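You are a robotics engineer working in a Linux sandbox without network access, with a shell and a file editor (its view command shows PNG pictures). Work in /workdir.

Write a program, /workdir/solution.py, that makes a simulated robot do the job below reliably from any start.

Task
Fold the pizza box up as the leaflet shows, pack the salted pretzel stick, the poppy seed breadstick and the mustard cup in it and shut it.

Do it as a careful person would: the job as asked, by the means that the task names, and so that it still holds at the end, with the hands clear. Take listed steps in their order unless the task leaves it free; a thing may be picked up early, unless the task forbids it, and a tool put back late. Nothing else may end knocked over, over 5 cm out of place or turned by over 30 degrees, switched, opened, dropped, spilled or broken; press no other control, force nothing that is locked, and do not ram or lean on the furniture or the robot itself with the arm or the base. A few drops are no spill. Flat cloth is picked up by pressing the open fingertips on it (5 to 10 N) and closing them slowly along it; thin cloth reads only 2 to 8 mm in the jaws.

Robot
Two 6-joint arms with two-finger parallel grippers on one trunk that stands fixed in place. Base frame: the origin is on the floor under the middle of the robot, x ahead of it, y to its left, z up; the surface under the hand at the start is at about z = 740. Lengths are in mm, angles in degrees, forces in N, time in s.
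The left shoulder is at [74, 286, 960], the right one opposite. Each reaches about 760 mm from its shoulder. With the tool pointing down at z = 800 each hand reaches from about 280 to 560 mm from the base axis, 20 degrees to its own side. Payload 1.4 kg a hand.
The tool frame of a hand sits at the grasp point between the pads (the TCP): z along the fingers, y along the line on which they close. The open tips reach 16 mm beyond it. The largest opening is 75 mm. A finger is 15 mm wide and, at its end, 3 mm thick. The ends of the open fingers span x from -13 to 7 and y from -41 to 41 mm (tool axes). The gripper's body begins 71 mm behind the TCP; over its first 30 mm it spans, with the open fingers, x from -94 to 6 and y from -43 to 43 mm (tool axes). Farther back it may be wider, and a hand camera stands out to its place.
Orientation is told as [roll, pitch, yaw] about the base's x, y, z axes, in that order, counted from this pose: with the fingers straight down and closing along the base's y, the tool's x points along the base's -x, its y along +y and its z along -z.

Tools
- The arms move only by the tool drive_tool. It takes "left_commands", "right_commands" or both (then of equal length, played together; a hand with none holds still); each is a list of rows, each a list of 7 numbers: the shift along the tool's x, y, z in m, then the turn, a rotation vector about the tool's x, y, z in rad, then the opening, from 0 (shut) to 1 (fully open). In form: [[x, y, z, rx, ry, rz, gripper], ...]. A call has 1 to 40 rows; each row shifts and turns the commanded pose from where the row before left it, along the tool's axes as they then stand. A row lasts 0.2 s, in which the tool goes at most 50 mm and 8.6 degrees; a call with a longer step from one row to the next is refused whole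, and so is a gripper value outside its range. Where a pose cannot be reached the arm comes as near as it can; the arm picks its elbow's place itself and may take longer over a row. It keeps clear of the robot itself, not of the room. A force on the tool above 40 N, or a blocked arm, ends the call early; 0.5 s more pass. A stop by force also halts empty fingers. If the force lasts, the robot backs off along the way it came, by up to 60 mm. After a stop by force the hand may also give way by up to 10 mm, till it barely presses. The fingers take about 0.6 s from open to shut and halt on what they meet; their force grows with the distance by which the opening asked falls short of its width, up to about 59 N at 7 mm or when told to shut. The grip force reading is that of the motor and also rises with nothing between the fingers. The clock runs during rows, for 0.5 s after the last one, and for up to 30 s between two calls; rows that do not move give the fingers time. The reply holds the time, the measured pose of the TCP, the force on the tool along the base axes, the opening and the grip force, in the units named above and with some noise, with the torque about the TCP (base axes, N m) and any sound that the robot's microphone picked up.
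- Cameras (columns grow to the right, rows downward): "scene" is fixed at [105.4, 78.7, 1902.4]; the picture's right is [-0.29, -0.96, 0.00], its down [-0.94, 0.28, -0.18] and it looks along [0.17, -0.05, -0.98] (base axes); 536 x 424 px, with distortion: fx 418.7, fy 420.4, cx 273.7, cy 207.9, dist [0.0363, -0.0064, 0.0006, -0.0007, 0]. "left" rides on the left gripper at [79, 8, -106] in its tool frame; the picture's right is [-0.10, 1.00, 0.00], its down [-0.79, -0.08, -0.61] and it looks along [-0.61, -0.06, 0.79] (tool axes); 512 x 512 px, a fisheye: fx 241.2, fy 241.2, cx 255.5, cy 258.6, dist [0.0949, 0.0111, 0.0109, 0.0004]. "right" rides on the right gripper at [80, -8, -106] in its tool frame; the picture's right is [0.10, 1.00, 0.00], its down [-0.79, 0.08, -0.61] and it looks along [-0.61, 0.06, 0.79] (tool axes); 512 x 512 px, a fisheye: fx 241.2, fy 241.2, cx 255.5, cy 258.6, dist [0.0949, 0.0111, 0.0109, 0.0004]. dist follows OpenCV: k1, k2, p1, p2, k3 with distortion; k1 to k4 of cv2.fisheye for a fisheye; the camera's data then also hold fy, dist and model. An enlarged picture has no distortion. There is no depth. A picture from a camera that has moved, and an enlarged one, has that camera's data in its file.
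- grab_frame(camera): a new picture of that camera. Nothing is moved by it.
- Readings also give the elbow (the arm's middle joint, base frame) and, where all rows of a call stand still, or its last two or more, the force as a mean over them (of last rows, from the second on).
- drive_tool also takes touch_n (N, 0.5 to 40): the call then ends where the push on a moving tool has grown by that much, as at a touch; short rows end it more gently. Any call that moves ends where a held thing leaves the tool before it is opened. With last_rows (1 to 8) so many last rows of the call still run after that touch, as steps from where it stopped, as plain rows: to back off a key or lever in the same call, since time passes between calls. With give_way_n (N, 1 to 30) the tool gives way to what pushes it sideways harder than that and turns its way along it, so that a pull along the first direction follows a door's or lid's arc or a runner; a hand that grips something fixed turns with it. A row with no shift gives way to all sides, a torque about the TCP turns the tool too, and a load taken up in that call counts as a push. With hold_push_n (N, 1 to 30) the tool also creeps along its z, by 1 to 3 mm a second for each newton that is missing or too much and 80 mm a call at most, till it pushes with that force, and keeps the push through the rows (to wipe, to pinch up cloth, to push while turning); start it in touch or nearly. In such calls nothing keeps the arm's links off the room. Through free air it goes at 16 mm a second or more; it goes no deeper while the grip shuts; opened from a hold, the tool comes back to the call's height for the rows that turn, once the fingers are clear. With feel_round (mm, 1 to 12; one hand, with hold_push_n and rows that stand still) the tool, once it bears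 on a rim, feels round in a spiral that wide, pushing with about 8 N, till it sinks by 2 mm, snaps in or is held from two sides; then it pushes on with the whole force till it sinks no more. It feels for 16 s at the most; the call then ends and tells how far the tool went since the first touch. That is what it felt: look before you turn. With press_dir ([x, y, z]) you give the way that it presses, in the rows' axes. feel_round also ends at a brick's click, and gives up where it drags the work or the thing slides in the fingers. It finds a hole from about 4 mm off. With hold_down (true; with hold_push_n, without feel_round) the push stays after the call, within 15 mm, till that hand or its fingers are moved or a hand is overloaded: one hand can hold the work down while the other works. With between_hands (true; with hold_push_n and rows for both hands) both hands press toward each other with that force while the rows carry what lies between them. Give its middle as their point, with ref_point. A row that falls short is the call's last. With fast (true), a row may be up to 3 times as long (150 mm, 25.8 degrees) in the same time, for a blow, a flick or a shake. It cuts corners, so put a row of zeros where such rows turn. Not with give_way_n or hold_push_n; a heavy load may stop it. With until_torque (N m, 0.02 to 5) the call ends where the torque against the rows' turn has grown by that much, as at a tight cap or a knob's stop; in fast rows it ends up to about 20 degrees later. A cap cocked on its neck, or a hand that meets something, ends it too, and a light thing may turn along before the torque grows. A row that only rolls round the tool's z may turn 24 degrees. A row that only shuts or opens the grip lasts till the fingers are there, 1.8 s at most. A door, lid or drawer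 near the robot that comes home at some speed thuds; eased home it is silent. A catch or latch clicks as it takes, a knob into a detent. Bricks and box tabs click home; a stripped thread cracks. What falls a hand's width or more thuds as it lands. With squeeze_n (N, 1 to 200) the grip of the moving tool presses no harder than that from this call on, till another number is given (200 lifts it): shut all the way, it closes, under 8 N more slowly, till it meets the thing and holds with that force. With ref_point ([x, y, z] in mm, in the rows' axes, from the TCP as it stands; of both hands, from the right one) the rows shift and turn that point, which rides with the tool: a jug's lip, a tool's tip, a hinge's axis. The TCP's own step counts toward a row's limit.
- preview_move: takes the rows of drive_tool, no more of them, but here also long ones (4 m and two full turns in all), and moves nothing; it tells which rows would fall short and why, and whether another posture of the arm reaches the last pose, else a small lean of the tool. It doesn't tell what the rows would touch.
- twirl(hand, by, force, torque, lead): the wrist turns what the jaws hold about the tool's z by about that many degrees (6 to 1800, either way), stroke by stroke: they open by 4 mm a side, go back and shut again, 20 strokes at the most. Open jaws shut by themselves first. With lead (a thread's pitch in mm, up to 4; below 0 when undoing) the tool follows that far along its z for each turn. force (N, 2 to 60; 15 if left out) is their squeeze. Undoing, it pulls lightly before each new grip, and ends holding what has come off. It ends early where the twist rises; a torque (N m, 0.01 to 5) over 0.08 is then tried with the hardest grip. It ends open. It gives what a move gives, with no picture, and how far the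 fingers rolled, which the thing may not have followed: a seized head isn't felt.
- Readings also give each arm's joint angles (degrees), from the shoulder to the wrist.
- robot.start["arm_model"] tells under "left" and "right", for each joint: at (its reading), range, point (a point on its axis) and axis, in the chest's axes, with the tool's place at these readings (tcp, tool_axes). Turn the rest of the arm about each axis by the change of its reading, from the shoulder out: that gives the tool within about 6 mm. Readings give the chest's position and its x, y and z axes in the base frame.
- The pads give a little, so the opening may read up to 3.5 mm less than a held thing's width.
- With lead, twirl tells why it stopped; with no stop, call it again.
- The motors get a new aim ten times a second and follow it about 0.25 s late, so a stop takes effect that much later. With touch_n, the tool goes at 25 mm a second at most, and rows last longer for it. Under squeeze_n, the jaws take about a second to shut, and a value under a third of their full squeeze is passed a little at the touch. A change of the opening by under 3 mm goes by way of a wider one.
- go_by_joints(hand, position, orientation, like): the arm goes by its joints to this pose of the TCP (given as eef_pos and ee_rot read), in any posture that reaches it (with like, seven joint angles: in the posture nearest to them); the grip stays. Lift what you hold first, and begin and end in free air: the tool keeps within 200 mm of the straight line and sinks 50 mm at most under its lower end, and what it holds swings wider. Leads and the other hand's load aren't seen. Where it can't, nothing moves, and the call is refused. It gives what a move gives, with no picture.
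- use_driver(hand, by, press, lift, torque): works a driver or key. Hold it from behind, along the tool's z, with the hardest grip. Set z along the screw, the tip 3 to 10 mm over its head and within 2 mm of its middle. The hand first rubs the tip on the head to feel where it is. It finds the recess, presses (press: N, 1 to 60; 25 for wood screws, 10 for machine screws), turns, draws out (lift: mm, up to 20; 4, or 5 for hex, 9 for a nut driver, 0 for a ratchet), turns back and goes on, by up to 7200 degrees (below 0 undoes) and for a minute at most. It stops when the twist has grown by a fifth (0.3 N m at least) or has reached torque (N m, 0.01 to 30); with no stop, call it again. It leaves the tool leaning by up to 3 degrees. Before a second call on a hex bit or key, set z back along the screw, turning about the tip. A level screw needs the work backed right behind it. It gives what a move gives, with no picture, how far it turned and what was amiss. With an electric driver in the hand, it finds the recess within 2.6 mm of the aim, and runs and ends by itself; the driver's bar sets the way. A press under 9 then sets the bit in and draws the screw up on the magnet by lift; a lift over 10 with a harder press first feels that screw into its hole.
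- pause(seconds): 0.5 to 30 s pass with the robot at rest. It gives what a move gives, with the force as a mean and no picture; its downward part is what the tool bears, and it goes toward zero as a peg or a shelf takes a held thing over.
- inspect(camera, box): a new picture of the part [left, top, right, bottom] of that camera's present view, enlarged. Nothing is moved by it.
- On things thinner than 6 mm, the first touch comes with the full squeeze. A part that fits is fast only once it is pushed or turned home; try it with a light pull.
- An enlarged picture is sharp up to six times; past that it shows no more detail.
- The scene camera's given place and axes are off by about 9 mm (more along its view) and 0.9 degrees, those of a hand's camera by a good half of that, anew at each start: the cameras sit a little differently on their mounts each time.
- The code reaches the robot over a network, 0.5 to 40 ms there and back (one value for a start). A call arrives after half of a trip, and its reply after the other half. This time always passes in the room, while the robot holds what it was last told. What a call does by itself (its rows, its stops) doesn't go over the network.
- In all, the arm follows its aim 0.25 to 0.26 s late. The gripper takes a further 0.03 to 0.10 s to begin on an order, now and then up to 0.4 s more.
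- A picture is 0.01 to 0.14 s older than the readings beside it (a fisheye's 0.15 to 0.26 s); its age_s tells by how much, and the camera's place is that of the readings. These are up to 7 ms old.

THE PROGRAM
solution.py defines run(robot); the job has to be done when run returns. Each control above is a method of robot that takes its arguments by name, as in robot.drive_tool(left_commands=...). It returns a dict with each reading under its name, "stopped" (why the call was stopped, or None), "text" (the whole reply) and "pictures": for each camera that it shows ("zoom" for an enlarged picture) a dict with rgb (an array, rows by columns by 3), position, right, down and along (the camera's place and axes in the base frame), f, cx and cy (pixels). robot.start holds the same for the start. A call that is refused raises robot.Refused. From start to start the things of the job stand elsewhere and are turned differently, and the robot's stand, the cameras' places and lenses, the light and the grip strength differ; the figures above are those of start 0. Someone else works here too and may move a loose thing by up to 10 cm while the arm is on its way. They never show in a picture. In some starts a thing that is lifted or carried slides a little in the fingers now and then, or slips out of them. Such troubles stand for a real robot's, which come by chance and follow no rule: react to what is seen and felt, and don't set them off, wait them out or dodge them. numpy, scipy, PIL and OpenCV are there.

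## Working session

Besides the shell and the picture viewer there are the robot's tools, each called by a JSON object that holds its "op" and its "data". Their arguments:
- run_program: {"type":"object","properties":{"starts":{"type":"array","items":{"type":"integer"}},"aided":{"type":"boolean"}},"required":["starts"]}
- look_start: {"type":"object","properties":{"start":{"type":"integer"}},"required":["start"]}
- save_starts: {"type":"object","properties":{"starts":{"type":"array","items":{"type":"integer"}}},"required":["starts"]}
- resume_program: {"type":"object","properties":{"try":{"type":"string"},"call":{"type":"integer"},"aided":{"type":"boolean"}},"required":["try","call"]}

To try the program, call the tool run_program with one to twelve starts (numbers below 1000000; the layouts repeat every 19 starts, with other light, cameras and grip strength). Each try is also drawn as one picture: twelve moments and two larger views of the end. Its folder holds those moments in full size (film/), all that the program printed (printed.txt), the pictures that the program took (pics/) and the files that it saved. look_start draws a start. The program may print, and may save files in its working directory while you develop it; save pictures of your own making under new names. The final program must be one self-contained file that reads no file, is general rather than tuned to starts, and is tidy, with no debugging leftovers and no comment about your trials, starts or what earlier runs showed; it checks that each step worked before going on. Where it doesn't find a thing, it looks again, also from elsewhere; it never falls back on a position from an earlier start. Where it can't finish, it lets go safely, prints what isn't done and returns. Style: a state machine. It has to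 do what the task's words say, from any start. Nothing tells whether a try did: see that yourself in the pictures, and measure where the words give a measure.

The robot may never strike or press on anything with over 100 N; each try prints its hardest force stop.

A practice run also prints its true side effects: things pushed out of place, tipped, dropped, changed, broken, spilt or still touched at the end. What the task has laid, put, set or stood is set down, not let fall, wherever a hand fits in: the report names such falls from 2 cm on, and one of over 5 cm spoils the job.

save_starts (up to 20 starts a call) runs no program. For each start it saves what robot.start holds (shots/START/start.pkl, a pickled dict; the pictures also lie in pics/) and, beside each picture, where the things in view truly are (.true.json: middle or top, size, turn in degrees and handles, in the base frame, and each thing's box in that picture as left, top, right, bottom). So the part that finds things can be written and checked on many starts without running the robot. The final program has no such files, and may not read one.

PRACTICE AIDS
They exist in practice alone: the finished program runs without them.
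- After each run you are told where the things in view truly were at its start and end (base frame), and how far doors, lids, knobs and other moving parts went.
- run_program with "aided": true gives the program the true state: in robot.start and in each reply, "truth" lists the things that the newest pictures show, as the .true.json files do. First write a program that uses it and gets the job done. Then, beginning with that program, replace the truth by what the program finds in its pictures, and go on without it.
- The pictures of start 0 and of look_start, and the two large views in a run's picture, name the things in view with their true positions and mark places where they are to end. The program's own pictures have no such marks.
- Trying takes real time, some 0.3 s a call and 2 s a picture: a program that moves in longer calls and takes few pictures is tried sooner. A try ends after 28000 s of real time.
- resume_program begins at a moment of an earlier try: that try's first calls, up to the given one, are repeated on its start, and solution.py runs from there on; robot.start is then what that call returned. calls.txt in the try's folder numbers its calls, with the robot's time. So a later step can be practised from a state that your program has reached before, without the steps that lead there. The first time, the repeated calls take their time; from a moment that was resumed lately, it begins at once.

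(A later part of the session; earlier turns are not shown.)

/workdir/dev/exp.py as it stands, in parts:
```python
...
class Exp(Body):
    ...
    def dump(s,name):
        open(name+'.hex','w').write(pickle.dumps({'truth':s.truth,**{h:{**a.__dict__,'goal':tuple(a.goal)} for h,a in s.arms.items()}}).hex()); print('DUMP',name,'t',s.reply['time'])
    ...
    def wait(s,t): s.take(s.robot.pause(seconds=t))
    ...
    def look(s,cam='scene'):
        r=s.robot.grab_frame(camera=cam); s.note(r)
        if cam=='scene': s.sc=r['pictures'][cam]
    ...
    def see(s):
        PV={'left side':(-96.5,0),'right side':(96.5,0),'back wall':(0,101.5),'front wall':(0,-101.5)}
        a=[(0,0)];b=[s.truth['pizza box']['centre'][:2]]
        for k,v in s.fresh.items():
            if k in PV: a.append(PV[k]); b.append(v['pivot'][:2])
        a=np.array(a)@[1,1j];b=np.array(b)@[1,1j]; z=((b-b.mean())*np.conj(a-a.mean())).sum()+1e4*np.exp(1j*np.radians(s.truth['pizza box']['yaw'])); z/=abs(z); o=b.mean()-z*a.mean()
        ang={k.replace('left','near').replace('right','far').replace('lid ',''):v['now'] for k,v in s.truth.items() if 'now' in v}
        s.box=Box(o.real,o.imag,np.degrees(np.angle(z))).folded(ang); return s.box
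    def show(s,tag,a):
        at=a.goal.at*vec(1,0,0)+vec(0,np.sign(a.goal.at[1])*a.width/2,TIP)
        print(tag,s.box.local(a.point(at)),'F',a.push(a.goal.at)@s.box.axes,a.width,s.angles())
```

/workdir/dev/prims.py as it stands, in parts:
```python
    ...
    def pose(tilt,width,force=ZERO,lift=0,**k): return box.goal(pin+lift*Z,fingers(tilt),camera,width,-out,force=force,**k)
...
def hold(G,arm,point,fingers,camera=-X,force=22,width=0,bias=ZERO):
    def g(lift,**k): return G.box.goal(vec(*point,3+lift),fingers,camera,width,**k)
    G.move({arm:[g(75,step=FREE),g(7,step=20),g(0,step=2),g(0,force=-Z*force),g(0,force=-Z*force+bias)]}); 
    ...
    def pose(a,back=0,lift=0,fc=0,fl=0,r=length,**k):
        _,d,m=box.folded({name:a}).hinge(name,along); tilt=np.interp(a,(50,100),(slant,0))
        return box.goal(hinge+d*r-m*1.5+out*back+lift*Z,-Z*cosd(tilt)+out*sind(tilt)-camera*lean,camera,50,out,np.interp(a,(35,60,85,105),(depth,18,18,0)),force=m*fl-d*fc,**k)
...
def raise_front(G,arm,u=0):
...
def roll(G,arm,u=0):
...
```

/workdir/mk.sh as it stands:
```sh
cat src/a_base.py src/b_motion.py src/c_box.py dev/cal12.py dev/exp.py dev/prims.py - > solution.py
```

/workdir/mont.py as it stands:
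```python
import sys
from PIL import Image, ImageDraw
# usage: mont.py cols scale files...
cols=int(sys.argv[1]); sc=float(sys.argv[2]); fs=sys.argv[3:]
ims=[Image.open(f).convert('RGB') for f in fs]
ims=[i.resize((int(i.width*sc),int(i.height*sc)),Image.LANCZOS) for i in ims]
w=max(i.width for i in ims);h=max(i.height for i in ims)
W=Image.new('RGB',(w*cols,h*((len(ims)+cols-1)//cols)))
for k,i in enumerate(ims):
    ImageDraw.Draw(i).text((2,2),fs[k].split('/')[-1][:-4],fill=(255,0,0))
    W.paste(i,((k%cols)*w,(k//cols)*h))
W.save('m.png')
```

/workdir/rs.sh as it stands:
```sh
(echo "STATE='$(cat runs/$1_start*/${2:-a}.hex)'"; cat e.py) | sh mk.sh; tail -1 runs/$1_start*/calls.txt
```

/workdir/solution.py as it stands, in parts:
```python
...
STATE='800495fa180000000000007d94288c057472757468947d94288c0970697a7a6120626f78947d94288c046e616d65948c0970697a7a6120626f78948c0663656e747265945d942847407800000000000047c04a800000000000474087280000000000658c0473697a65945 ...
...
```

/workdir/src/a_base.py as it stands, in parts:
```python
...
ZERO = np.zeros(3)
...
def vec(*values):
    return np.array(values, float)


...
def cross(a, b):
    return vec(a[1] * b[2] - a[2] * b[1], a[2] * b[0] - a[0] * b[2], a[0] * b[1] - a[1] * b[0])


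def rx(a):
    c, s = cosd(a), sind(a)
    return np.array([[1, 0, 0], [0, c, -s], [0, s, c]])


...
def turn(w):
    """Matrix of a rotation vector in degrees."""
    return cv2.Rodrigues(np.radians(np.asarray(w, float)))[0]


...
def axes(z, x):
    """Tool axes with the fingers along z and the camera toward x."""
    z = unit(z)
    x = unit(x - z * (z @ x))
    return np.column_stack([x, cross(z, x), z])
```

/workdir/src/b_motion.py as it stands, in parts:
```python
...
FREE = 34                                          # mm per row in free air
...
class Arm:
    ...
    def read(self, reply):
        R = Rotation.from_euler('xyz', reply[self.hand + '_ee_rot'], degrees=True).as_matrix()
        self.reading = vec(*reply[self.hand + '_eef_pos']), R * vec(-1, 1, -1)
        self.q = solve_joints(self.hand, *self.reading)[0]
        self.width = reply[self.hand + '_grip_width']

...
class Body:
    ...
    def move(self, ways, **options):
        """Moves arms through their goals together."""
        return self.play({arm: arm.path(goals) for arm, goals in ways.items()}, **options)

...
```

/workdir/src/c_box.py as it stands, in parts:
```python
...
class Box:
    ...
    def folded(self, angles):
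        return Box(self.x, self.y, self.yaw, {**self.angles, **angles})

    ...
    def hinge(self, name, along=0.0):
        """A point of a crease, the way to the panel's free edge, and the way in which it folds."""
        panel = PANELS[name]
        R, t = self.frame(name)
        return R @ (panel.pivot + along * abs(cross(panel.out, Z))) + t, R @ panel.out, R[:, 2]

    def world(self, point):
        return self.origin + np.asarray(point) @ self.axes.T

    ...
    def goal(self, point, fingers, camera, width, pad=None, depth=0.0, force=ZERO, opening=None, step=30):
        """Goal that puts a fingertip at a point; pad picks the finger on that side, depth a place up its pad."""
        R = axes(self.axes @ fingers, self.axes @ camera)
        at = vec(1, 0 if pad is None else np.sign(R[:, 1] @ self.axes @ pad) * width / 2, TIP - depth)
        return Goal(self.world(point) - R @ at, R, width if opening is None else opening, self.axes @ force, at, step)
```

```bash
cd /workdir && cat dev/exp.py dev/prims.py e.py
```

```text
import pickle
np.set_printoptions(precision=1,suppress=True,linewidth=200)
NAMES={'side':'side','front ear':'front ear','back ear':'back ear','lid wing':'wing'}
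class Exp(Body):
    def __init__(s,robot,state=None):
        Body.__init__(s,robot); s.truth={}; s.calls=0
        for h,a in s.arms.items(): a.cal=CAL[h][0]; a.resync(a.width)
        s.L,s.R=s.arms['left'],s.arms['right']
        if state:
            d=pickle.loads(bytes.fromhex(state)); s.truth=d.pop('truth',{})
            for h,d in d.items(): s.arms[h].__dict__.update(d); s.arms[h].goal=Goal(*d['goal'])
        s.note(robot.start); s.see()
    def dump(s,name):
        open(name+'.hex','w').write(pickle.dumps({'truth':s.truth,**{h:{**a.__dict__,'goal':tuple(a.goal)} for h,a in s.arms.items()}}).hex()); print('DUMP',name,'t',s.reply['time'])
    def sync(s):
        for a in s.arms.values():
            p,R=a.reading; s.take(s.robot.go_by_joints(hand=a.hand,position=p.tolist(),orientation=s.reply[a.hand+'_ee_rot'])); a.reading=(p,R); a.q=solve_joints(a.hand,p,R)[0]; a.resync(a.width)
    def take(s,r): Body.take(s,r); s.note(r)
    def wait(s,t): s.take(s.robot.pause(seconds=t))
    def note(s,r):
        s.fresh={x['name'].replace('pizza box ',''):x for x in r.get('truth',[])}; s.truth.update(s.fresh)
    def angles(s,only=None):
        b=s.truth['pizza box']; N={'left side':'ls','right side':'rs','front wall':'fw','wall top':'top','inner wall':'in','back wall':'bw','lid':'lid','lid flap':'flap'}
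        new={N.get(k) or ''.join(x[0] for x in k.split()):round(v['now']) for k,v in sorted(s.fresh.items()) if 'now' in v}; old=s.__dict__.setdefault('old',{})
        t=' '.join(['|%d %d %d %d %d'%(*b['centre'],b['yaw'],b['tilt'])]+['%s=%d'%(k,v) for k,v in new.items() if abs(v-old.get(k,0))>1.5]); old.update({k:v for k,v in new.items() if abs(v-old.get(k,0))>1.5}); return t
    def look(s,cam='scene'):
        r=s.robot.grab_frame(camera=cam); s.note(r)
        if cam=='scene': s.sc=r['pictures'][cam]
    def zoom(s,P=(0,0,0),half=170):
        if not hasattr(s,'sc'): s.look()
        c=s.sc; d=s.box.world(vec(*P))-c['position']; z=d@c['along']; x=c['cx']+c['f']*(d@c['right'])/z; y=c['cy']+c['f']*(d@c['down'])/z; w=half*c['f']/z
        s.note(s.robot.inspect(camera='scene',box=[int(max(0,x-w)),int(max(0,y-w*.79)),int(min(535,x+w)),int(min(423,y+w*.79))]))
    def see(s):
        PV={'left side':(-96.5,0),'right side':(96.5,0),'back wall':(0,101.5),'front wall':(0,-101.5)}
        a=[(0,0)];b=[s.truth['pizza box']['centre'][:2]]
        for k,v in s.fresh.items():
            if k in PV: a.append(PV[k]); b.append(v['pivot'][:2])
        a=np.array(a)@[1,1j];b=np.array(b)@[1,1j]; z=((b-b.mean())*np.conj(a-a.mean())).sum()+1e4*np.exp(1j*np.radians(s.truth['pizza box']['yaw'])); z/=abs(z); o=b.mean()-z*a.mean()
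        ang={k.replace('left','near').replace('right','far').replace('lid ',''):v['now'] for k,v in s.truth.items() if 'now' in v}
        s.box=Box(o.real,o.imag,np.degrees(np.angle(z))).folded(ang); return s.box
    def show(s,tag,a):
        at=a.goal.at*vec(1,0,0)+vec(0,np.sign(a.goal.at[1])*a.width/2,TIP)
        print(tag,s.box.local(a.point(at)),'F',a.push(a.goal.at)@s.box.axes,a.width,s.angles())
def pinch(G,arm,name,along,length,camera,lean,top=34,press=17,squeeze=14,split=0):
    box=G.box; hinge,out,_=box.folded({name:0}).hinge(name,along); edge=hinge+out*length-1.5*Z; pin=edge-out*76+3*Z
    def fingers(tilt): return -Z*cosd(tilt)+out*sind(tilt)-camera*lean
    def outer(back,lift,**k): return box.goal(edge+out*back+lift*Z,fingers(-4),camera,75,out,**k)
    def pose(tilt,width,force=ZERO,lift=0,**k): return box.goal(pin+lift*Z,fingers(tilt),camera,width,-out,force=force,**k)
    push=-Z*press-out*5.5
    G.move({arm:[outer(6,60,step=FREE),outer(6,8,step=20),outer(6,0,step=2.7,force=-Z*1.5),outer(0,0,step=3,force=-Z*2-out*4),outer(0,0,force=-Z*2-out*4),pose(-3.5,75,push)]})
    G.move({arm:[pose(-3.5,73,push,opening=0)]*4},squeeze_n=squeeze); G.show('shut',arm)
    way=[]; pin=edge-out*(arm.width+2)+3*Z
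    for a in np.linspace(4,top,8):
        x,z=arm.width-length+length*cosd(a),length*sind(a)-3; way.append(pose(atand(z,x),np.hypot(x,z),push+out*2.5*a/top,opening=0))
    for w in ([[w] for w in way] if split else [way]): G.move({arm:w}); G.show('tilt %.0f'%G.reply[arm.hand+'_grasp_force'],arm)
    G.wait(2)
    G.move({arm:[pose(atand(z,x),75),pose(atand(z,x),75,lift=10),pose(0,75,lift=45)]}); G.show('rel',arm); G.see()
def hold(G,arm,point,fingers,camera=-X,force=22,width=0,bias=ZERO):
    def g(lift,**k): return G.box.goal(vec(*point,3+lift),fingers,camera,width,**k)
    G.move({arm:[g(75,step=FREE),g(7,step=20),g(0,step=2),g(0,force=-Z*force),g(0,force=-Z*force+bias)]}); 
def release(G,arm,lift=75):
    g=arm.goal._replace(p=arm.pose()[0],step=20)
    G.move({arm:[g._replace(force=ZERO),g._replace(force=ZERO,p=g.p+lift*Z)]})
def sweep(G,arm,name,along,length,camera,lean,slant=-12,split=0):
    box=G.box; hinge,out,_=box.folded({name:0}).hinge(name,along); start=box.angles[name]; depth=min(20,length*sind(start)-1)
    def pose(a,back=0,lift=0,fc=0,fl=0,r=length,**k):
        _,d,m=box.folded({name:a}).hinge(name,along); tilt=np.interp(a,(50,100),(slant,0))
        return box.goal(hinge+d*r-m*1.5+out*back+lift*Z,-Z*cosd(tilt)+out*sind(tilt)-camera*lean,camera,50,out,np.interp(a,(35,60,85,105),(depth,18,18,0)),force=m*fl-d*fc,**k)
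    def need(a): return min(.27*(a-start),np.interp(a,(50,75,135),(5.5,5,5)))
    G.move({arm:[pose(start,6,35,step=FREE),pose(start,6,6,step=12),pose(start,6,step=3),pose(start,fc=4.5,step=3)]}); G.show('hook',arm)
    way=[pose(a,fc=np.interp(a,(25,70),(4.5,0)),fl=need(a)) for a in np.arange(start+6,86,7)]
    for w in ([[w] for w in way] if split else [way]): G.move({arm:w}); G.show('up',arm)
    G.move({arm:[pose(a,fl=np.interp(a,(90,135),(5,7.5)),r=np.interp(a,(85,105),(length,length-11))) for a in np.linspace(92,135,7)]}); G.show('over',arm)
    G.wait(7)
    G.move({arm:[pose(a,r=length-10) for a in (130,115,100,85,70)]+[pose(70,lift=40)]}); G.show('rel',arm); G.see()
def follow(G,arm,pose,stages,normal,slack=8,more=.8,tag=''):
    extra=0
    for stage in stages:
        G.move({arm:[pose(a,extra=extra) for a in stage]})
        for i in range(3):
            g=arm.goal; lag=G.box.axes@normal(stage[-1])@(g.p+g.R@g.at-arm.point(g.at))
            G.show('%s%d lag %d +%.1f'%(tag,stage[-1],lag,extra),arm)
            if lag<slack: break
            extra+=more; G.move({arm:[pose(stage[-1],extra=extra)]})
def ear(G,arm,name,fingers,camera):
    box=G.box; s=1 if 'far' in name else -1; e=1 if 'back' in name else -1
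    def pose(a,off=7,lift=0,extra=None,**k):
        h,d,m=box.folded({name:a}).hinge(name,s*128); c=camera-Y*e*(s<0)*np.interp(a,(20,100),(1.2,0))
        return box.goal(h+d*41-m*off+lift*Z,fingers,c,0,force=ZERO if extra is None else m*(min(1.1,a/10)+extra),**k)
    G.move({arm:[pose(0,24,45,step=FREE),pose(0,24,step=15)]})
    follow(G,arm,pose,[(0,15,30,45),(60,75,90),(105,120,135)],lambda a:box.folded({name:a}).hinge(name)[2])
    G.wait(3)
    G.move({arm:[pose(a) for a in (125,105,85)]+[pose(70,lift=45)]}); G.show('rel',arm); G.see()
def ears(G,end):
    e=1 if end=='back' else -1; W,H=(G.L,G.R)[::e]
    G.move({H:[G.box.goal(vec(0,-e*50,80),vec(.1,e*.4,-1),-X,0,step=FREE)],W:[G.box.goal(vec(50,e*150,85),vec(0,-e*.2,-1),-X,0,step=FREE)]}); G.look(W.hand); G.see()
    hold(G,H,(0,-e*50),vec(.1,e*.4,-1),force=12)
    ear(G,W,'far %s ear'%end,vec(0,-e*.2,-1),-X)
    ear(G,W,'near %s ear'%end,vec(0,-e*.2,-1),-X)
    release(G,H)
def carry(G,arm,name,along,camera,x,y,yaw):
    def g(box,lift,w,**k):
        h,d,m=box.folded({name:85}).hinge(name,along)
        return box.goal(h+d*24+lift*Z,-d,camera,w,**k)
    b=G.box; to=Box(x,y,yaw)
    G.move({arm:[g(b,60,45,step=FREE),g(b,0,45,step=15),g(b,0,22),g(b,0,10),g(b,0,0),g(b,0,0)]},squeeze_n=200); G.show('grip',arm)
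    G.move({arm:[g(to,0,0,step=12)]}); G.show('carry',arm)
    G.move({arm:[g(to,0,45),g(to,0,45),g(to,60,45)]}); G.show('let',arm); G.see()
def side(G,name,lean):
    R=G.R; L=G.L; s=1 if 'far' in name else -1
    G.move({L:[G.box.goal(vec(-s*50,80,80),vec(.1,-.5,-1),-X,0,step=FREE)],R:[G.box.goal(vec(s*110,-70,75),vec(0,.2,-1),-Y,75,step=FREE)]}); G.look('right'); G.see()
    hold(G,L,(-s*50,50),vec(.1,-.5,-1),bias=s*3*X)
    for i in range(3):
        if G.box.angles[name]<7: pinch(G,R,name,-55,51.5,-Y,0,top=30)
    sweep(G,R,name,-45,51.5,-Y,lean)
    release(G,L)
def raise_front(G,arm,u=0):
    box=G.box; H=vec(u,-101.5,1.5); R,t=box.frame('inner wall'); E=R@vec(u,-210,-1.5)+t; c0=atand(E[2]-1.5,-101.5-E[1]); print('E',E,c0)
    def way(c): return -Y*cosd(c)+Z*sind(c), Y*sind(c)+Z*cosd(c)
    def pose(c,back=0,lift=0,extra=None,**k):
        d,m=way(c); tilt=np.interp(c,(25,95),(35,0)); f=-Z*cosd(tilt)+Y*sind(tilt); depth=np.interp(c,(c0,40,80,100),((E[2]-1.5)/cosd(35),20,20,13))
        F=ZERO if extra is None else m*(min(2.6,(c-c0)*.1)+extra)-d*np.interp(c,(20,70),(3,0))
        return box.goal(H+d*np.interp(c,(c0,30),(norm(E-H),105))-(Y*cosd(tilt)+Z*sind(tilt))*5-Y*back+lift*Z,f,-X,0,None,depth,force=F,**k)
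    G.move({arm:[pose(c0,9,40,step=FREE),pose(c0,9,6,step=12),pose(c0,9,step=3),pose(c0,extra=0,step=3)]}); G.show('hook',arm)
    follow(G,arm,pose,[np.linspace(c0+4,30,5),(37,44,52,60),(68,76,84,92,100)],lambda c:way(c)[1])
def roll(G,arm,u=0):
    box=G.box; P=vec(u,-98,52.7)
    def way(b): return Y*sind(b)+Z*cosd(b), Y*cosd(b)-Z*sind(b)
    def pose(b,extra=0,**k):
        d,m=way(b); w=np.interp(b,(30,80,100,140),(0,64,64,42))
        return box.goal(P+d*np.interp(b,(90,140),(41,36))-m*2-Y*np.interp(b,(45,135),(3,0)),-Z,-X,w,Y,force=way(min(b,95))[1]*(np.interp(b,(10,45,110,140),(3,6,6,3))+extra),**k)
    follow(G,arm,pose,[(20,30,40),(50,60,70),(80,90,100)],lambda b:way(b)[1],tag='roll')
    for b in (115,128,140): G.move({arm:[pose(b)]}); G.show('r%d'%b,arm)
    for w in (30,20,12,6):
        G.move({arm:[box.goal(vec(u,-103,20),-Z,-X,w,-Y)]}); G.show('w%d %d'%(w,G.reply[arm.hand+'_grasp_force']),arm)
def run(robot):
    G=Exp(robot,STATE); R=G.R; L=G.L
    G.move({L:[G.box.goal(vec(0,60,90),vec(.1,-.3,-1),-X,0,step=FREE)],R:[G.box.goal(vec(-20,-175,75),-Z,-X,75,step=FREE)]}); G.look('right'); G.see()
    hold(G,L,(-10,45),vec(.1,-.3,-1),bias=-3*Y)
    pinch(G,R,'wall top',-18,57.3,-X,0,top=48)
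    G.dump('b')
    raise_front(G,R); G.dump('c')
    roll(G,R)
    G.look('right'); G.dump('a')
```

```bash
cd /workdir && ls runs/050_start12 runs/050_start12/film runs/050_start12/pics | head -50; cat runs/050_start12/printed.txt | head -30; ls pics | head; cat dev/cal12.py
```

```text
runs/050_start12:
a.hex
b.hex
c.hex
calls.txt
film
film.png
pics
printed.txt
solution.py

runs/050_start12/film:
00_84s.png
01_90s.png
02_100s.png
03_105s.png
04_119s.png
05_126s.png
06_143s.png
07_151s.png
08_169s.png
09_179s.png
10_200s.png
11_200s.png

runs/050_start12/pics:
156_zoom.json
156_zoom.png
159_right.json
159_right.png
203_right.json
203_right.png
shut [ -20.4 -136.7    2.2] F [  0.3   5.4 -16.4] 70.7 |384 -53 741 0 0 lbe=80 lfe=81 ls=71 rbe=86 rfe=88 rs=77
tilt 0 [ -25.4 -127.7    4.7] F [  1.2   0.3 -17.5] 44.8 |384 -53 741 0 0 rfe=111 rs=92
rel [ -18.6 -136.8   48. ] F [ 0.  -0.2  0.5] 74.9 |384 -53 741 0 0 rfe=88 rs=82
DUMP b t 181.2
E [   0.  -210.     0.1] -0.7348403529360288
hook [   1.4 -204.9    8.4] F [-0.4  1.2 -1.5] 23.2 |384 -53 741 0 0
30 lag -14 +0.0 [  -2.5 -171.8   47.3] F [-0.1 -0.7  0.8] 0.0 |384 -53 741 0 0
60 lag -13 +0.0 [   1.7 -139.4   77.1] F [-0.1 -0.2  0. ] 0.0 |384 -54 741 0 0
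100 lag -14 +0.0 [  1.8 -73.   90.8] F [ 0.2 -0.1  0.4] 0.0 |384 -54 741 0 0
DUMP c t 189.3
roll40 lag -24 +0.0 [  2.4 -49.7  79.4] F [ 0.3 -0.4  0.7] 12.9 |384 -54 741 0 0
roll70 lag -14 +0.0 [  0.1 -55.8  55.5] F [ 0.1 -0.   0.7] 50.7 |384 -54 741 0 0
roll100 lag -19 +0.0 [ -5.7 -69.6  30.1] F [ 0.3 -0.2  1.2] 63.8 |384 -54 741 0 0
r115 [ -5.6 -72.5  21.4] F [0.1 0.1 1.5] 58.3 |384 -54 741 0 0
r128 [ -4.8 -74.3  19. ] F [ 0.1 -0.1  1. ] 48.8 |384 -54 741 0 0
r140 [ -4.3 -77.7  16.2] F [ 0.2 -0.2  1.5] 42.8 |384 -54 741 0 0
w30 0 [   3.  -100.    18.5] F [-0.1 -0.4 -0. ] 30.8 |384 -54 741 0 0
w20 0 [  -2.7 -102.4   15.7] F [ 0.4 -0.4  1.6] 21.9 |384 -54 741 0 0
w12 0 [  -0.2 -100.7   20.3] F [ 0.1 -0.4 -0.3] 12.7 |384 -54 741 0 0
w6 0 [  -1.7 -101.9   20.2] F [ 0.2 -0.3  0. ] 6.5 |384 -54 741 0 0
DUMP a t 199.7
CAL={
'left' :[np.array(a) for a in [[0.0143, -0.5447, 0.5409, 1.802, 0.1605, -1.1139, 0.0547, 0.0875, 0.3889, 0.7482, 11.5195, -1.3392, -2.4086, 0.2832, -0.5444, 0.0037, 1.5683, 0.7403, -4.4206, -0.3686, 0.1832, -0.1822], [79.7945, 7.7553, -106.6798], [[-0.0974, -0.7869, -0.6094], [0.9952, -0.0766, -0.0601], [0.0006, -0.6123, 0.7906]]] ],
'right' :[np.array(a) for a in [[-0.4018, -0.2467, 0.6278, -0.8124, 1.5058, -4.3042, 0.0517, -0.0294, 0.5166, 0.9099, -1.4267, -4.1146, -2.6748, -0.0423, -0.8867, -0.1004, 5.3118, 0.3385, 0.8839, -0.3298, 0.1625, -0.2663], [79.2489, -7.9, -106.3081], [[0.0982, -0.787, -0.609], [0.9952, 0.0778, 0.0599], [0.0002, -0.612, 0.7909]]] ],
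}
```

View /workdir/start0/pics/000_scene.png

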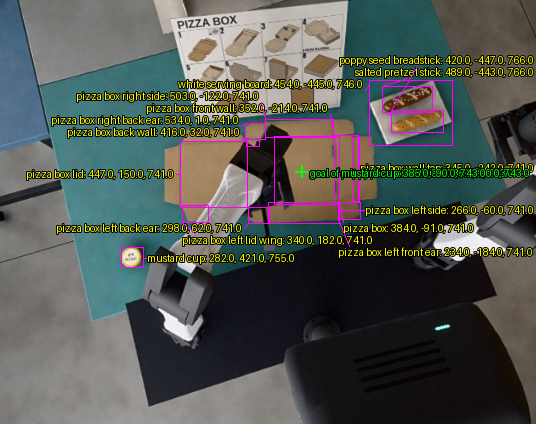

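```bash
cd /workdir && python3 mont.py 2 1 runs/050_start12/film/09_179s.png runs/050_start12/film/10_200s.png runs/050_start12/pics/159_right.png runs/050_start12/pics/156_zoom.png; python3 -c "
from PIL import Image
print(Image.open('m.png').size)"
```

```text
(1280, 1024)
```

View /workdir/m.png

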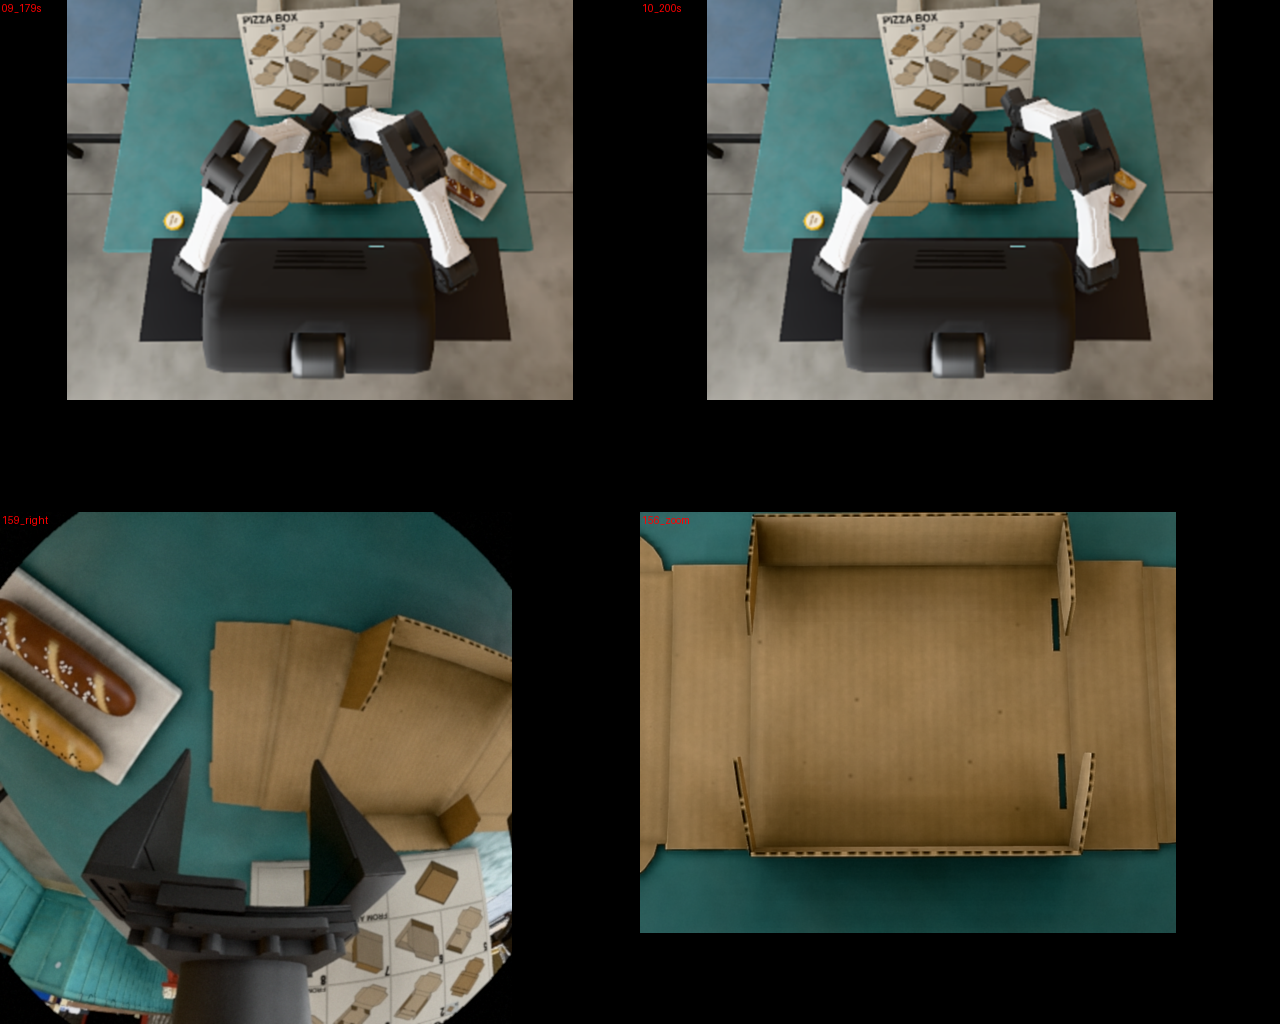

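```bash
cd /workdir
cat >> dev/prims.py <<'E'
def swung(g,pivot,w,shift=ZERO):
    T=turn(w); return g._replace(p=pivot+T@(g.p-pivot)+shift,R=T@g.R)
def tip_front(G,arm,name='near side',top=52):
    b=G.box; h,d,m=b.folded({name:88}).hinge(name,-62)
    def g(lift,w,**k): return b.goal(h+d*12+lift*Z,-d-Y*.1,-Y,w,**k)
    G.move({arm:[g(70,45,step=FREE),g(0,45,step=15),g(0,22),g(0,10),g(0,0),g(0,0)]},squeeze_n=200); G.show('grip',arm)
    P=b.world(vec(0,-101.5,0)); U=cross(b.axes[:,1],Z)
    def t(a): return swung(g(0,0),P,U*a,Z*min(8,a))
    for a in (15,30,42,top): G.move({arm:[t(a)]}); G.show('t%d'%a,arm)
    G.wait(6); G.show('w',arm)
    G.move({arm:[t(a) for a in (40,30,20,10,5,0)]}); G.show('back',arm)
    G.move({arm:[g(0,45),g(0,45),g(70,45)]}); G.show('let',arm); G.see()
E
cat > e.py <<'E'
def run(robot):
    G=Exp(robot,STATE); R=G.R; L=G.L
    G.move({R:[G.box.goal(vec(-96,-60,90),-Z,-Y,45,step=FREE)]}); G.look(); G.see()
    tip_front(G,R)
    G.dump('a')
E
sh rs.sh 049
```

```text
131 163.1 s inspect
```

{"op": "resume_program", "data": {"try": "049_start12", "call": 131, "aided": true}}

```text
start 12: the program ran to its end; ended at 190 s after 18 calls; force stops 0; side effects: none; picture: runs/051_start12/film.png
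truly, at the start (base frame, mm): pizza box middle [417.0, -61.0, 741.0], turned 6.0 degrees; salted pretzel stick middle [316.0, -386.0, 766.0], turned 55.0 degrees; pizza box inside top [417.0, -59.0, 743.0], turned 6.0 degrees; poppy seed breadstick middle [372.0, -429.0, 766.0], turned 50.0 degrees; mustard cup middle [230.0, 421.0, 755.0], turned 170.0 degrees; pizza box left front ear middle [309.0, -200.0, 741.0], turned to -0.0 degrees (shut 90.0, open 0.0); pizza box inner wall middle [436.0, -245.0, 741.0], turned to 0.0 degrees (shut 90.0, open 0.0); pizza box wall top middle [433.0, -217.0, 741.0], turned to -0.0 degrees (shut 90.0, open 0.0); pizza box front wall middle [430.0, -188.0, 741.0], turned to -0.0 degrees (shut 90.0, open 0.0); white serving board middle [344.0, -408.0, 746.0], turned -37.0 degrees; pizza box lid flap middle [381.0, 304.0, 741.0], turned to 0.0 degrees (shut 90.0, open 0.0); pizza box left side middle [296.0, -73.0, 741.0], turned to 0.0 degrees (shut 90.0, open 0.0); pizza box left lid wing middle [281.0, 179.0, 741.0], turned to 0.0 degrees (shut 90.0, open 0.0); pizza box right front ear middle [551.0, -176.0, 741.0], turned to -0.0 degrees (shut 90.0, open 0.0); pizza box lid middle [393.0, 187.0, 741.0], turned to 0.0 degrees (shut 90.0, open 0.0); pizza box left back ear middle [283.0, 53.0, 741.0], turned to 0.0 degrees (shut 90.0, open 0.0)
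truly, at the end (base frame, mm): pizza box middle [387.0, -51.0, 742.0], turned -1.0 degrees; salted pretzel stick middle [316.0, -387.0, 766.0], turned 55.0 degrees; pizza box inside top [387.0, -50.0, 743.0], turned -1.0 degrees; poppy seed breadstick middle [372.0, -429.0, 766.0], turned 50.0 degrees; mustard cup middle [230.0, 421.0, 755.0], turned 170.0 degrees; pizza box left front ear middle [313.0, -154.0, 772.0], turned to 80.6 degrees (shut 90.0, open 0.0); pizza box left side middle [286.0, -50.0, 767.0], turned to 80.1 degrees (shut 90.0, open 0.0); pizza box front wall middle [385.0, -179.0, 741.0], turned to 0.0 degrees (shut 90.0, open 0.0); pizza box lid flap middle [390.0, 315.0, 742.0], turned to 0.0 degrees (shut 90.0, open 0.0); pizza box wall top middle [385.0, -207.0, 742.0], turned to 1.1 degrees (shut 90.0, open 0.0); pizza box left lid wing middle [277.0, 202.0, 742.0], turned to 0.1 degrees (shut 90.0, open 0.0); pizza box lid middle [389.0, 198.0, 741.0], turned to 0.0 degrees (shut 90.0, open 0.0); pizza box left back ear middle [314.0, 52.0, 771.0], turned to 80.2 degrees (shut 90.0, open 0.0); pizza box inner wall middle [385.0, -236.0, 743.0], turned to 1.2 degrees (shut 90.0, open 0.0); pizza box right front ear middle [460.0, -151.0, 773.0], turned to 87.6 degrees (shut 90.0, open 0.0); pizza box right side middle [489.0, -52.0, 767.0], turned to 76.9 degrees (shut 90.0, open 0.0)
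truly, parts that move: pizza box left front ear turns from 90 (shut) to 0 (open) degrees: -0 at the start, -0 to 81 on the way, 80.6 at the end; pizza box inner wall turns from 90 (shut) to 0 (open) degrees: 0 at the start, 0 to 3.5 on the way, 1.2 at the end; pizza box wall top turns from 90 (shut) to 0 (open) degrees: -0 at the start, -0 to 4 on the way, 1.1 at the end; pizza box front wall turns from 90 (shut) to 0 (open) degrees: -0 at the start, -0 to 7.4 on the way, 0 at the end; pizza box lid flap turns from 90 (shut) to 0 (open) degrees: 0 at the start, 0 to 0 on the way, 0 at the end; pizza box left side turns from 90 (shut) to 0 (open) degrees: 0 at the start, 0 to 87.6 on the way, 80.1 at the end; pizza box left lid wing turns from 90 (shut) to 0 (open) degrees: 0 at the start, 0 to 0.1 on the way, 0.1 at the end; pizza box right front ear turns from 90 (shut) to 0 (open) degrees: -0 at the start, -0 to 88.2 on the way, 87.6 at the end
grip [-97.6 -63.4  11.9] F [-0.1  0.   0.3] 2.7 |384 -54 741 0 0 lbe=80 lfe=81 ls=88 rfe=88 rs=77
t15 [-98.3 -71.6  30.8] F [-0.1  0.5 -0.3] 2.7 |382 -60 776 1 14 fw=6 in=2 lid=-2 top=3
t30 [-97.4 -78.   37.8] F [-0.4  0.3  1.3] 2.7 |383 -69 790 1 19 in=4 lid=-4
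t42 [-98.  -85.2  42.5] F [-0.4 -0.1  2.3] 2.7 |382 -79 795 0 20 lid=-6
t52 [-97.8 -90.8  44.5] F [-0.6 -1.   3.2] 2.7 |383 -87 797 0 20
w [-98.  -91.   44.4] F [-0.6 -1.   3.3] 2.7 |383 -87 796 0 20
back [-95.7 -59.4  15.7] F [ 0.2 -0.5 -1.5] 2.7 |387 -51 744 -1 1 fw=0 in=1 lid=0 top=1
let [-96.  -61.6  84.3] F [ 0.1 -0.1 -0.9] 45.2 |387 -51 742 -1 0 ls=80
DUMP a t 190.1
```

```bash
cd /workdir
python3 - <<'E'
s=open('dev/prims.py').read()
s=s[:s.index('def tip_front')]
s+='''def tip_front(G,arm,H,name='near side',top=58):
    b=G.box; h,d,m=b.folded({name:88}).hinge(name,55)
    def g(lift,w,**k): return b.goal(h+d*24+lift*Z,-d-Y*.4,Y,w,**k)
    hold(G,H,(-15,-124),vec(.1,.6,-1),force=20)
    G.move({arm:[g(70,45,step=FREE),g(0,45,step=15),g(0,22),g(0,10),g(0,0),g(0,0)]},squeeze_n=200); G.show('grip',arm)
    P=b.world(vec(0,-101.5,1.5)); U=cross(b.axes[:,1],Z)
    def t(a,f=0):
        w=swung(g(0,0),P,U*a); return swung(w,w.p+w.R@vec(1,0,8),-U*max(0,a-35))._replace(force=turn(U*a)@Z*f,step=16)
    for a in (15,30,45,top): G.move({arm:[t(a-7,2.4),t(a,2.4)]}); G.show('t%d'%a,arm)
    G.wait(6); G.show('w',arm)
    G.move({arm:[t(a,.7) for a in (45,35,25)]}); G.show('back',arm)
    g0=H.goal._replace(p=H.pose()[0],step=20,force=ZERO)
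    G.move({H:[g0,g0._replace(p=g0.p-g0.R[:,2]*110)]}); G.show('off',arm)
    G.move({arm:[t(a,.5) for a in (20,14,8,4,0)]+[g(0,0),g(0,45),g(0,45),g(70,45)]}); G.show('let',arm); G.see()
'''
open('dev/prims.py','w').write(s)
E
cat > e.py <<'E'
def run(robot):
    G=Exp(robot,STATE); R=G.R; L=G.L
    G.look(); G.see()
    tip_front(G,L,R)
    G.dump('b')
    hold(G,L,(-10,55),vec(.1,-.4,-1),bias=-2*Y); G.look('right'); G.see()
    raise_front(G,R); G.dump('c')
    roll(G,R)
    G.look('right'); G.dump('a')
E
sh rs.sh 049
```

```text
131 163.1 s inspect
```

{"op": "resume_program", "data": {"try": "049_start12", "call": 131, "aided": true}}

```text
start 12: the program crashed; ended at 176 s after 10 calls; force stops 0; side effects: snack box front is still touched; snack box left side is still touched; picture: runs/052_start12/film.png
truly, at the start (base frame, mm): pizza box middle [417.0, -61.0, 741.0], turned 6.0 degrees; salted pretzel stick middle [316.0, -386.0, 766.0], turned 55.0 degrees; pizza box inside top [417.0, -59.0, 743.0], turned 6.0 degrees; poppy seed breadstick middle [372.0, -429.0, 766.0], turned 50.0 degrees; mustard cup middle [230.0, 421.0, 755.0], turned 170.0 degrees; pizza box left front ear middle [309.0, -200.0, 741.0], turned to -0.0 degrees (shut 90.0, open 0.0); pizza box inner wall middle [436.0, -245.0, 741.0], turned to 0.0 degrees (shut 90.0, open 0.0); pizza box wall top middle [433.0, -217.0, 741.0], turned to -0.0 degrees (shut 90.0, open 0.0); pizza box front wall middle [430.0, -188.0, 741.0], turned to -0.0 degrees (shut 90.0, open 0.0); white serving board middle [344.0, -408.0, 746.0], turned -37.0 degrees; pizza box lid flap middle [381.0, 304.0, 741.0], turned to 0.0 degrees (shut 90.0, open 0.0); pizza box left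 side middle [296.0, -73.0, 741.0], turned to 0.0 degrees (shut 90.0, open 0.0); pizza box left lid wing middle [281.0, 179.0, 741.0], turned to 0.0 degrees (shut 90.0, open 0.0); pizza box right front ear middle [551.0, -176.0, 741.0], turned to -0.0 degrees (shut 90.0, open 0.0); pizza box lid middle [393.0, 187.0, 741.0], turned to 0.0 degrees (shut 90.0, open 0.0); pizza box left back ear middle [283.0, 53.0, 741.0], turned to 0.0 degrees (shut 90.0, open 0.0)
truly, at the end (base frame, mm): pizza box middle [383.0, -67.0, 792.0], turned 0.0 degrees; salted pretzel stick middle [316.0, -386.0, 766.0], turned 55.0 degrees; pizza box inside top [383.0, -66.0, 795.0], turned 0.0 degrees; poppy seed breadstick middle [372.0, -429.0, 766.0], turned 50.0 degrees; mustard cup middle [230.0, 421.0, 755.0], turned 170.0 degrees; pizza box front wall middle [384.0, -181.0, 741.0], turned to 30.1 degrees (shut 90.0, open 0.0); pizza box wall top middle [384.0, -209.0, 741.0], turned to 0.4 degrees (shut 90.0, open 0.0); pizza box left back ear middle [313.0, 8.0, 867.0], turned to 80.3 degrees (shut 90.0, open 0.0); pizza box left front ear middle [315.0, -170.0, 764.0], turned to 80.9 degrees (shut 90.0, open 0.0); pizza box inner wall middle [384.0, -238.0, 742.0], turned to -0.0 degrees (shut 90.0, open 0.0); pizza box left side middle [286.0, -80.0, 815.0], turned to 87.5 degrees (shut 90.0, open 0.0); pizza box right front ear middle [457.0, -168.0, 770.0], turned to 87.5 degrees (shut 90.0, open 0.0); pizza box back wall middle [383.0, 44.0, 855.0], turned to -3.1 degrees (shut 90.0, open 0.0); pizza box right side middle [485.0, -79.0, 814.0], turned to 76.9 degrees (shut 90.0, open 0.0); pizza box right back ear middle [457.0, 4.0, 870.0], turned to 86.4 degrees (shut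 90.0, open 0.0); pizza box left lid wing middle [270.0, 156.0, 910.0], turned to 0.1 degrees (shut 90.0, open 0.0)
truly, parts that move: pizza box left front ear turns from 90 (shut) to 0 (open) degrees: -0 at the start, -0 to 81 on the way, 80.9 at the end; pizza box inner wall turns from 90 (shut) to 0 (open) degrees: 0 at the start, 0 to 0 on the way, -0 at the end; pizza box wall top turns from 90 (shut) to 0 (open) degrees: -0 at the start, -0 to 0.4 on the way, 0.4 at the end; pizza box front wall turns from 90 (shut) to 0 (open) degrees: -0 at the start, -0 to 30.1 on the way, 30.1 at the end; pizza box lid flap turns from 90 (shut) to 0 (open) degrees: 0 at the start, 0 to 0 on the way, 0 at the end; pizza box left side turns from 90 (shut) to 0 (open) degrees: 0 at the start, 0 to 87.7 on the way, 87.5 at the end; pizza box left lid wing turns from 90 (shut) to 0 (open) degrees: 0 at the start, 0 to 0.1 on the way, 0.1 at the end; pizza box right front ear turns from 90 (shut) to 0 (open) degrees: -0 at the start, -0 to 88.2 on the way, 87.5 at the end
grip [-97.8  55.8  23.1] F [-0.3  0.6  1.7] 2.1 |383 -53 741 0 0 lbe=80 lfe=81 ls=88 rbe=86 rfe=88 rs=77
t15 [-97.9  45.2  62.7] F [-0.2 -0.5  3.5] 2.1 |383 -57 768 0 15 bw=-3 fw=15
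t30 [-97.4  24.6  99.2] F [-0.  -1.6  2.4] 2.1 |383 -67 792 0 30 fw=30
UNREACH l [286. -67. 884.] [-65.  64.  30.  88.   6. -24.] -5
Traceback (most recent call last):
  File "solution.py", line 546, in run
    tip_front(G,L,R)
    ~~~~~~~~~^^^^^^^
  File "solution.py", line 536, in tip_front
    for a in (15,30,45,top): G.move({arm:[t(a-7,2.4),t(a,2.4)]}); G.show('t%d'%a,arm)
                             ~~~~~~^^^^^^^^^^^^^^^^^^^^^^^^^^^^^
  File "solution.py", line 269, in move
    return self.play({arm: arm.path(goals) for arm, goals in ways.items()}, **options)
           ~~~~~~~~~^^^^^^^^^^^^^^^^^^^^^^^^^^^^^^^^^^^^^^^^^^^^^^^^^^^^^^^^^^^^^^^^^^
  File "solution.py", line 285, in play
    self.take(self.robot.drive_tool(**self.cleared(batch), **options))
                                      ~~~~~~~~~~~~^^^^^^^
  File "solution.py", line 310, in cleared
    raise Upset(text)
<run_path>.Upset: left hand would fall short: row 4 (row 4: the arm would meet the other arm; short by 19.0 mm and 3.0 degrees; no clear posture reaches the last pose from here; it does with the tool turned by [0.0, -15.0, -1.0] degrees about the base axes)
```

```bash
cd /workdir && python3 - <<'E'
s=open('dev/prims.py').read()
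s=s[:s.index('def tip_front')]
s+='''def tip_front(G,arm,H,name='near side',top=36):
    b=G.box; h,d,m=b.folded({name:88}).hinge(name,55); P=vec(0,-101.5,1.5)
    def g(a,lift=0,w=0,f=0,**k): return b.goal(P+rx(a)@(h+d*24-P)+lift*Z,rx(a/2-20)@-d,Y,w,force=rx(a)@Z*f,**k)
    hold(G,H,(-10,-124),vec(.1,.7,-1),force=18)
    G.move({arm:[g(0,70,45,step=FREE),g(0,0,45,step=15),g(0,0,22),g(0,0,10),g(0),g(0)]},squeeze_n=200); G.show('grip',arm)
    G.move({arm:[g(a,f=3) for a in np.linspace(4,top,7)]}); G.show('t',arm)
    G.wait(6); G.show('w',arm)
    G.move({arm:[g(a) for a in (28,20)]}); G.show('back',arm)
    g0=H.goal._replace(p=H.pose()[0],step=20,force=ZERO)
    G.move({H:[g0,g0._replace(p=g0.p-g0.R[:,2]*110)]}); G.show('off',arm)
    G.move({arm:[g(a) for a in (14,8,4,0)]+[g(0),g(0,0,45),g(0,0,45),g(0,70,45)]}); G.show('let',arm); G.see()
'''
open('dev/prims.py','w').write(s)
E
sh rs.sh 049
```

```text
131 163.1 s inspect
```

{"op": "resume_program", "data": {"try": "049_start12", "call": 131, "aided": true}}

```text
start 12: the program ran to its end; ended at 215 s after 46 calls; force stops 0; side effects: snack box is still touched; picture: runs/053_start12/film.png
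truly, at the start (base frame, mm): pizza box middle [417.0, -61.0, 741.0], turned 6.0 degrees; salted pretzel stick middle [316.0, -386.0, 766.0], turned 55.0 degrees; pizza box inside top [417.0, -59.0, 743.0], turned 6.0 degrees; poppy seed breadstick middle [372.0, -429.0, 766.0], turned 50.0 degrees; mustard cup middle [230.0, 421.0, 755.0], turned 170.0 degrees; pizza box left front ear middle [309.0, -200.0, 741.0], turned to -0.0 degrees (shut 90.0, open 0.0); pizza box inner wall middle [436.0, -245.0, 741.0], turned to 0.0 degrees (shut 90.0, open 0.0); pizza box wall top middle [433.0, -217.0, 741.0], turned to -0.0 degrees (shut 90.0, open 0.0); pizza box front wall middle [430.0, -188.0, 741.0], turned to -0.0 degrees (shut 90.0, open 0.0); white serving board middle [344.0, -408.0, 746.0], turned -37.0 degrees; pizza box lid flap middle [381.0, 304.0, 741.0], turned to 0.0 degrees (shut 90.0, open 0.0); pizza box left side middle [296.0, -73.0, 741.0], turned to 0.0 degrees (shut 90.0, open 0.0); pizza box left lid wing middle [281.0, 179.0, 741.0], turned to 0.0 degrees (shut 90.0, open 0.0); pizza box right front ear middle [551.0, -176.0, 741.0], turned to -0.0 degrees (shut 90.0, open 0.0); pizza box lid middle [393.0, 187.0, 741.0], turned to 0.0 degrees (shut 90.0, open 0.0); pizza box left back ear middle [283.0, 53.0, 741.0], turned to 0.0 degrees (shut 90.0, open 0.0)
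truly, at the end (base frame, mm): pizza box middle [388.0, -66.0, 741.0], turned 0.0 degrees; salted pretzel stick middle [316.0, -386.0, 766.0], turned 55.0 degrees; pizza box inside top [388.0, -65.0, 743.0], turned 0.0 degrees; poppy seed breadstick middle [372.0, -429.0, 766.0], turned 50.0 degrees; mustard cup middle [230.0, 421.0, 755.0], turned 170.0 degrees; pizza box front wall middle [389.0, -193.0, 745.0], turned to 8.2 degrees (shut 90.0, open 0.0); pizza box wall top middle [389.0, -222.0, 749.0], turned to -1.6 degrees (shut 90.0, open 0.0); pizza box back wall middle [388.0, 61.0, 741.0], turned to 0.1 degrees (shut 90.0, open 0.0); pizza box left front ear middle [316.0, -169.0, 772.0], turned to 80.5 degrees (shut 90.0, open 0.0); pizza box right front ear middle [462.0, -166.0, 773.0], turned to 87.5 degrees (shut 90.0, open 0.0); pizza box left back ear middle [315.0, 37.0, 771.0], turned to 80.2 degrees (shut 90.0, open 0.0); pizza box inner wall middle [389.0, -250.0, 752.0], turned to -1.3 degrees (shut 90.0, open 0.0); pizza box right back ear middle [462.0, 34.0, 773.0], turned to 86.3 degrees (shut 90.0, open 0.0); pizza box left side middle [287.0, -67.0, 767.0], turned to 80.0 degrees (shut 90.0, open 0.0); pizza box right side middle [490.0, -66.0, 766.0], turned to 76.9 degrees (shut 90.0, open 0.0); pizza box lid middle [387.0, 183.0, 742.0], turned to -0.1 degrees (shut 90.0, open 0.0)
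truly, parts that move: pizza box left front ear turns from 90 (shut) to 0 (open) degrees: -0 at the start, -0 to 81 on the way, 80.5 at the end; pizza box inner wall turns from 90 (shut) to 0 (open) degrees: 0 at the start, -1.3 to 0 on the way, -1.3 at the end; pizza box wall top turns from 90 (shut) to 0 (open) degrees: -0 at the start, -2 to 0.5 on the way, -1.6 at the end; pizza box front wall turns from 90 (shut) to 0 (open) degrees: -0 at the start, -0 to 30.5 on the way, 8.2 at the end; pizza box lid flap turns from 90 (shut) to 0 (open) degrees: 0 at the start, 0 to 0 on the way, 0 at the end; pizza box left side turns from 90 (shut) to 0 (open) degrees: 0 at the start, 0 to 87.8 on the way, 80 at the end; pizza box left lid wing turns from 90 (shut) to 0 (open) degrees: 0 at the start, 0 to 0.1 on the way, 0.1 at the end; pizza box right front ear turns from 90 (shut) to 0 (open) degrees: -0 at the start, -0 to 88.2 on the way, 87.5 at the end
grip [-97.7  55.7  22.7] F [-0.3  0.7  2. ] 2.1 |383 -53 742 0 0 lbe=80 lfe=81 ls=87 rbe=86 rfe=88 rs=77
t [-97.4  22.5  97.9] F [-0.8 -2.9  7.6] 2.1 |383 -67 793 0 30 bw=-3 fw=30
w [-97.4  21.9  98.3] F [-0.7 -2.9  7.2] 2.1 |383 -67 793 0 31
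back [-96.1  37.3  74.8] F [-0.1 -0.1  0.5] 2.1 |383 -60 776 0 20 fw=20
off [-95.9  36.7  75. ] F [-0.1 -0.   0.5] 2.1 |383 -61 777 0 20
let [-97.9  54.1  97.5] F [ 0.3 -0.4 -1.4] 45.4 |388 -66 742 0 0 bw=0 fw=14 ls=80
DUMP b t 188.2
E [   0.  -207.    26.8] 13.472042580905022
hook [  -1.  -187.2    4. ] F [ 0.   1.9 -2.1] 0.0 |388 -66 741 0 0 fw=2 top=-2
30 lag -10 +0.0 [  -4.7 -172.    36.9] F [ 0.3  0.2 -0.2] 0.0 |388 -66 741 0 0 fw=8
60 lag -12 +0.0 [  -0.1 -140.6   77.3] F [-0.   0.1 -0. ] 0.0 |388 -66 741 0 0
100 lag -15 +0.0 [  0.5 -72.2  91.9] F [ 0.4 -0.3  0.1] 0.0 |388 -66 741 0 0
DUMP c t 201.4
roll40 lag -22 +0.0 [  0.8 -51.4  79.2] F [ 0.3 -0.3  1. ] 12.9 |388 -66 741 0 0
roll70 lag -13 +0.0 [  0.  -56.5  56.5] F [ 0.   0.4 -0.4] 50.9 |388 -66 741 0 0
roll100 lag -17 +0.0 [ -4.5 -70.6  32. ] F [0.  0.2 0.1] 64.0 |388 -66 741 0 0
r115 [ -5.  -73.9  22.8] F [0.2 0.4 0.2] 56.0 |388 -66 741 0 0
r128 [ -3.7 -75.1  19.5] F [0.1 0.2 0.5] 49.0 |388 -66 741 0 0
r140 [ -3.8 -78.6  17.5] F [0.3 0.2 0.3] 42.0 |388 -66 741 0 0
w30 0 [   0.6 -102.5   19.4] F [-0.  -0.1 -0. ] 30.0 |388 -66 741 0 0
w20 0 [  -1.8 -103.8   17.2] F [0.2 0.1 1. ] 19.9 |388 -66 741 0 0
w12 0 [  -2.  -103.6   19.1] F [0.1 0.  0.8] 12.0 |388 -66 741 0 0
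w6 0 [  -1.3 -102.4   20.3] F [ 0.1 -0.2  0.1] 6.1 |388 -66 741 0 0
DUMP a t 215.2
```

```bash
cd /workdir && ls runs/051_start12/film; python3 mont.py 2 0.8 runs/051_start12/film/09*.png runs/052_start12/film/11*.png
```

```text
00_163s.png
01_163s.png
02_167s.png
03_167s.png
04_167s.png
05_176s.png
06_176s.png
07_186s.png
08_186s.png
09_186s.png
10_190s.png
11_190s.png
```

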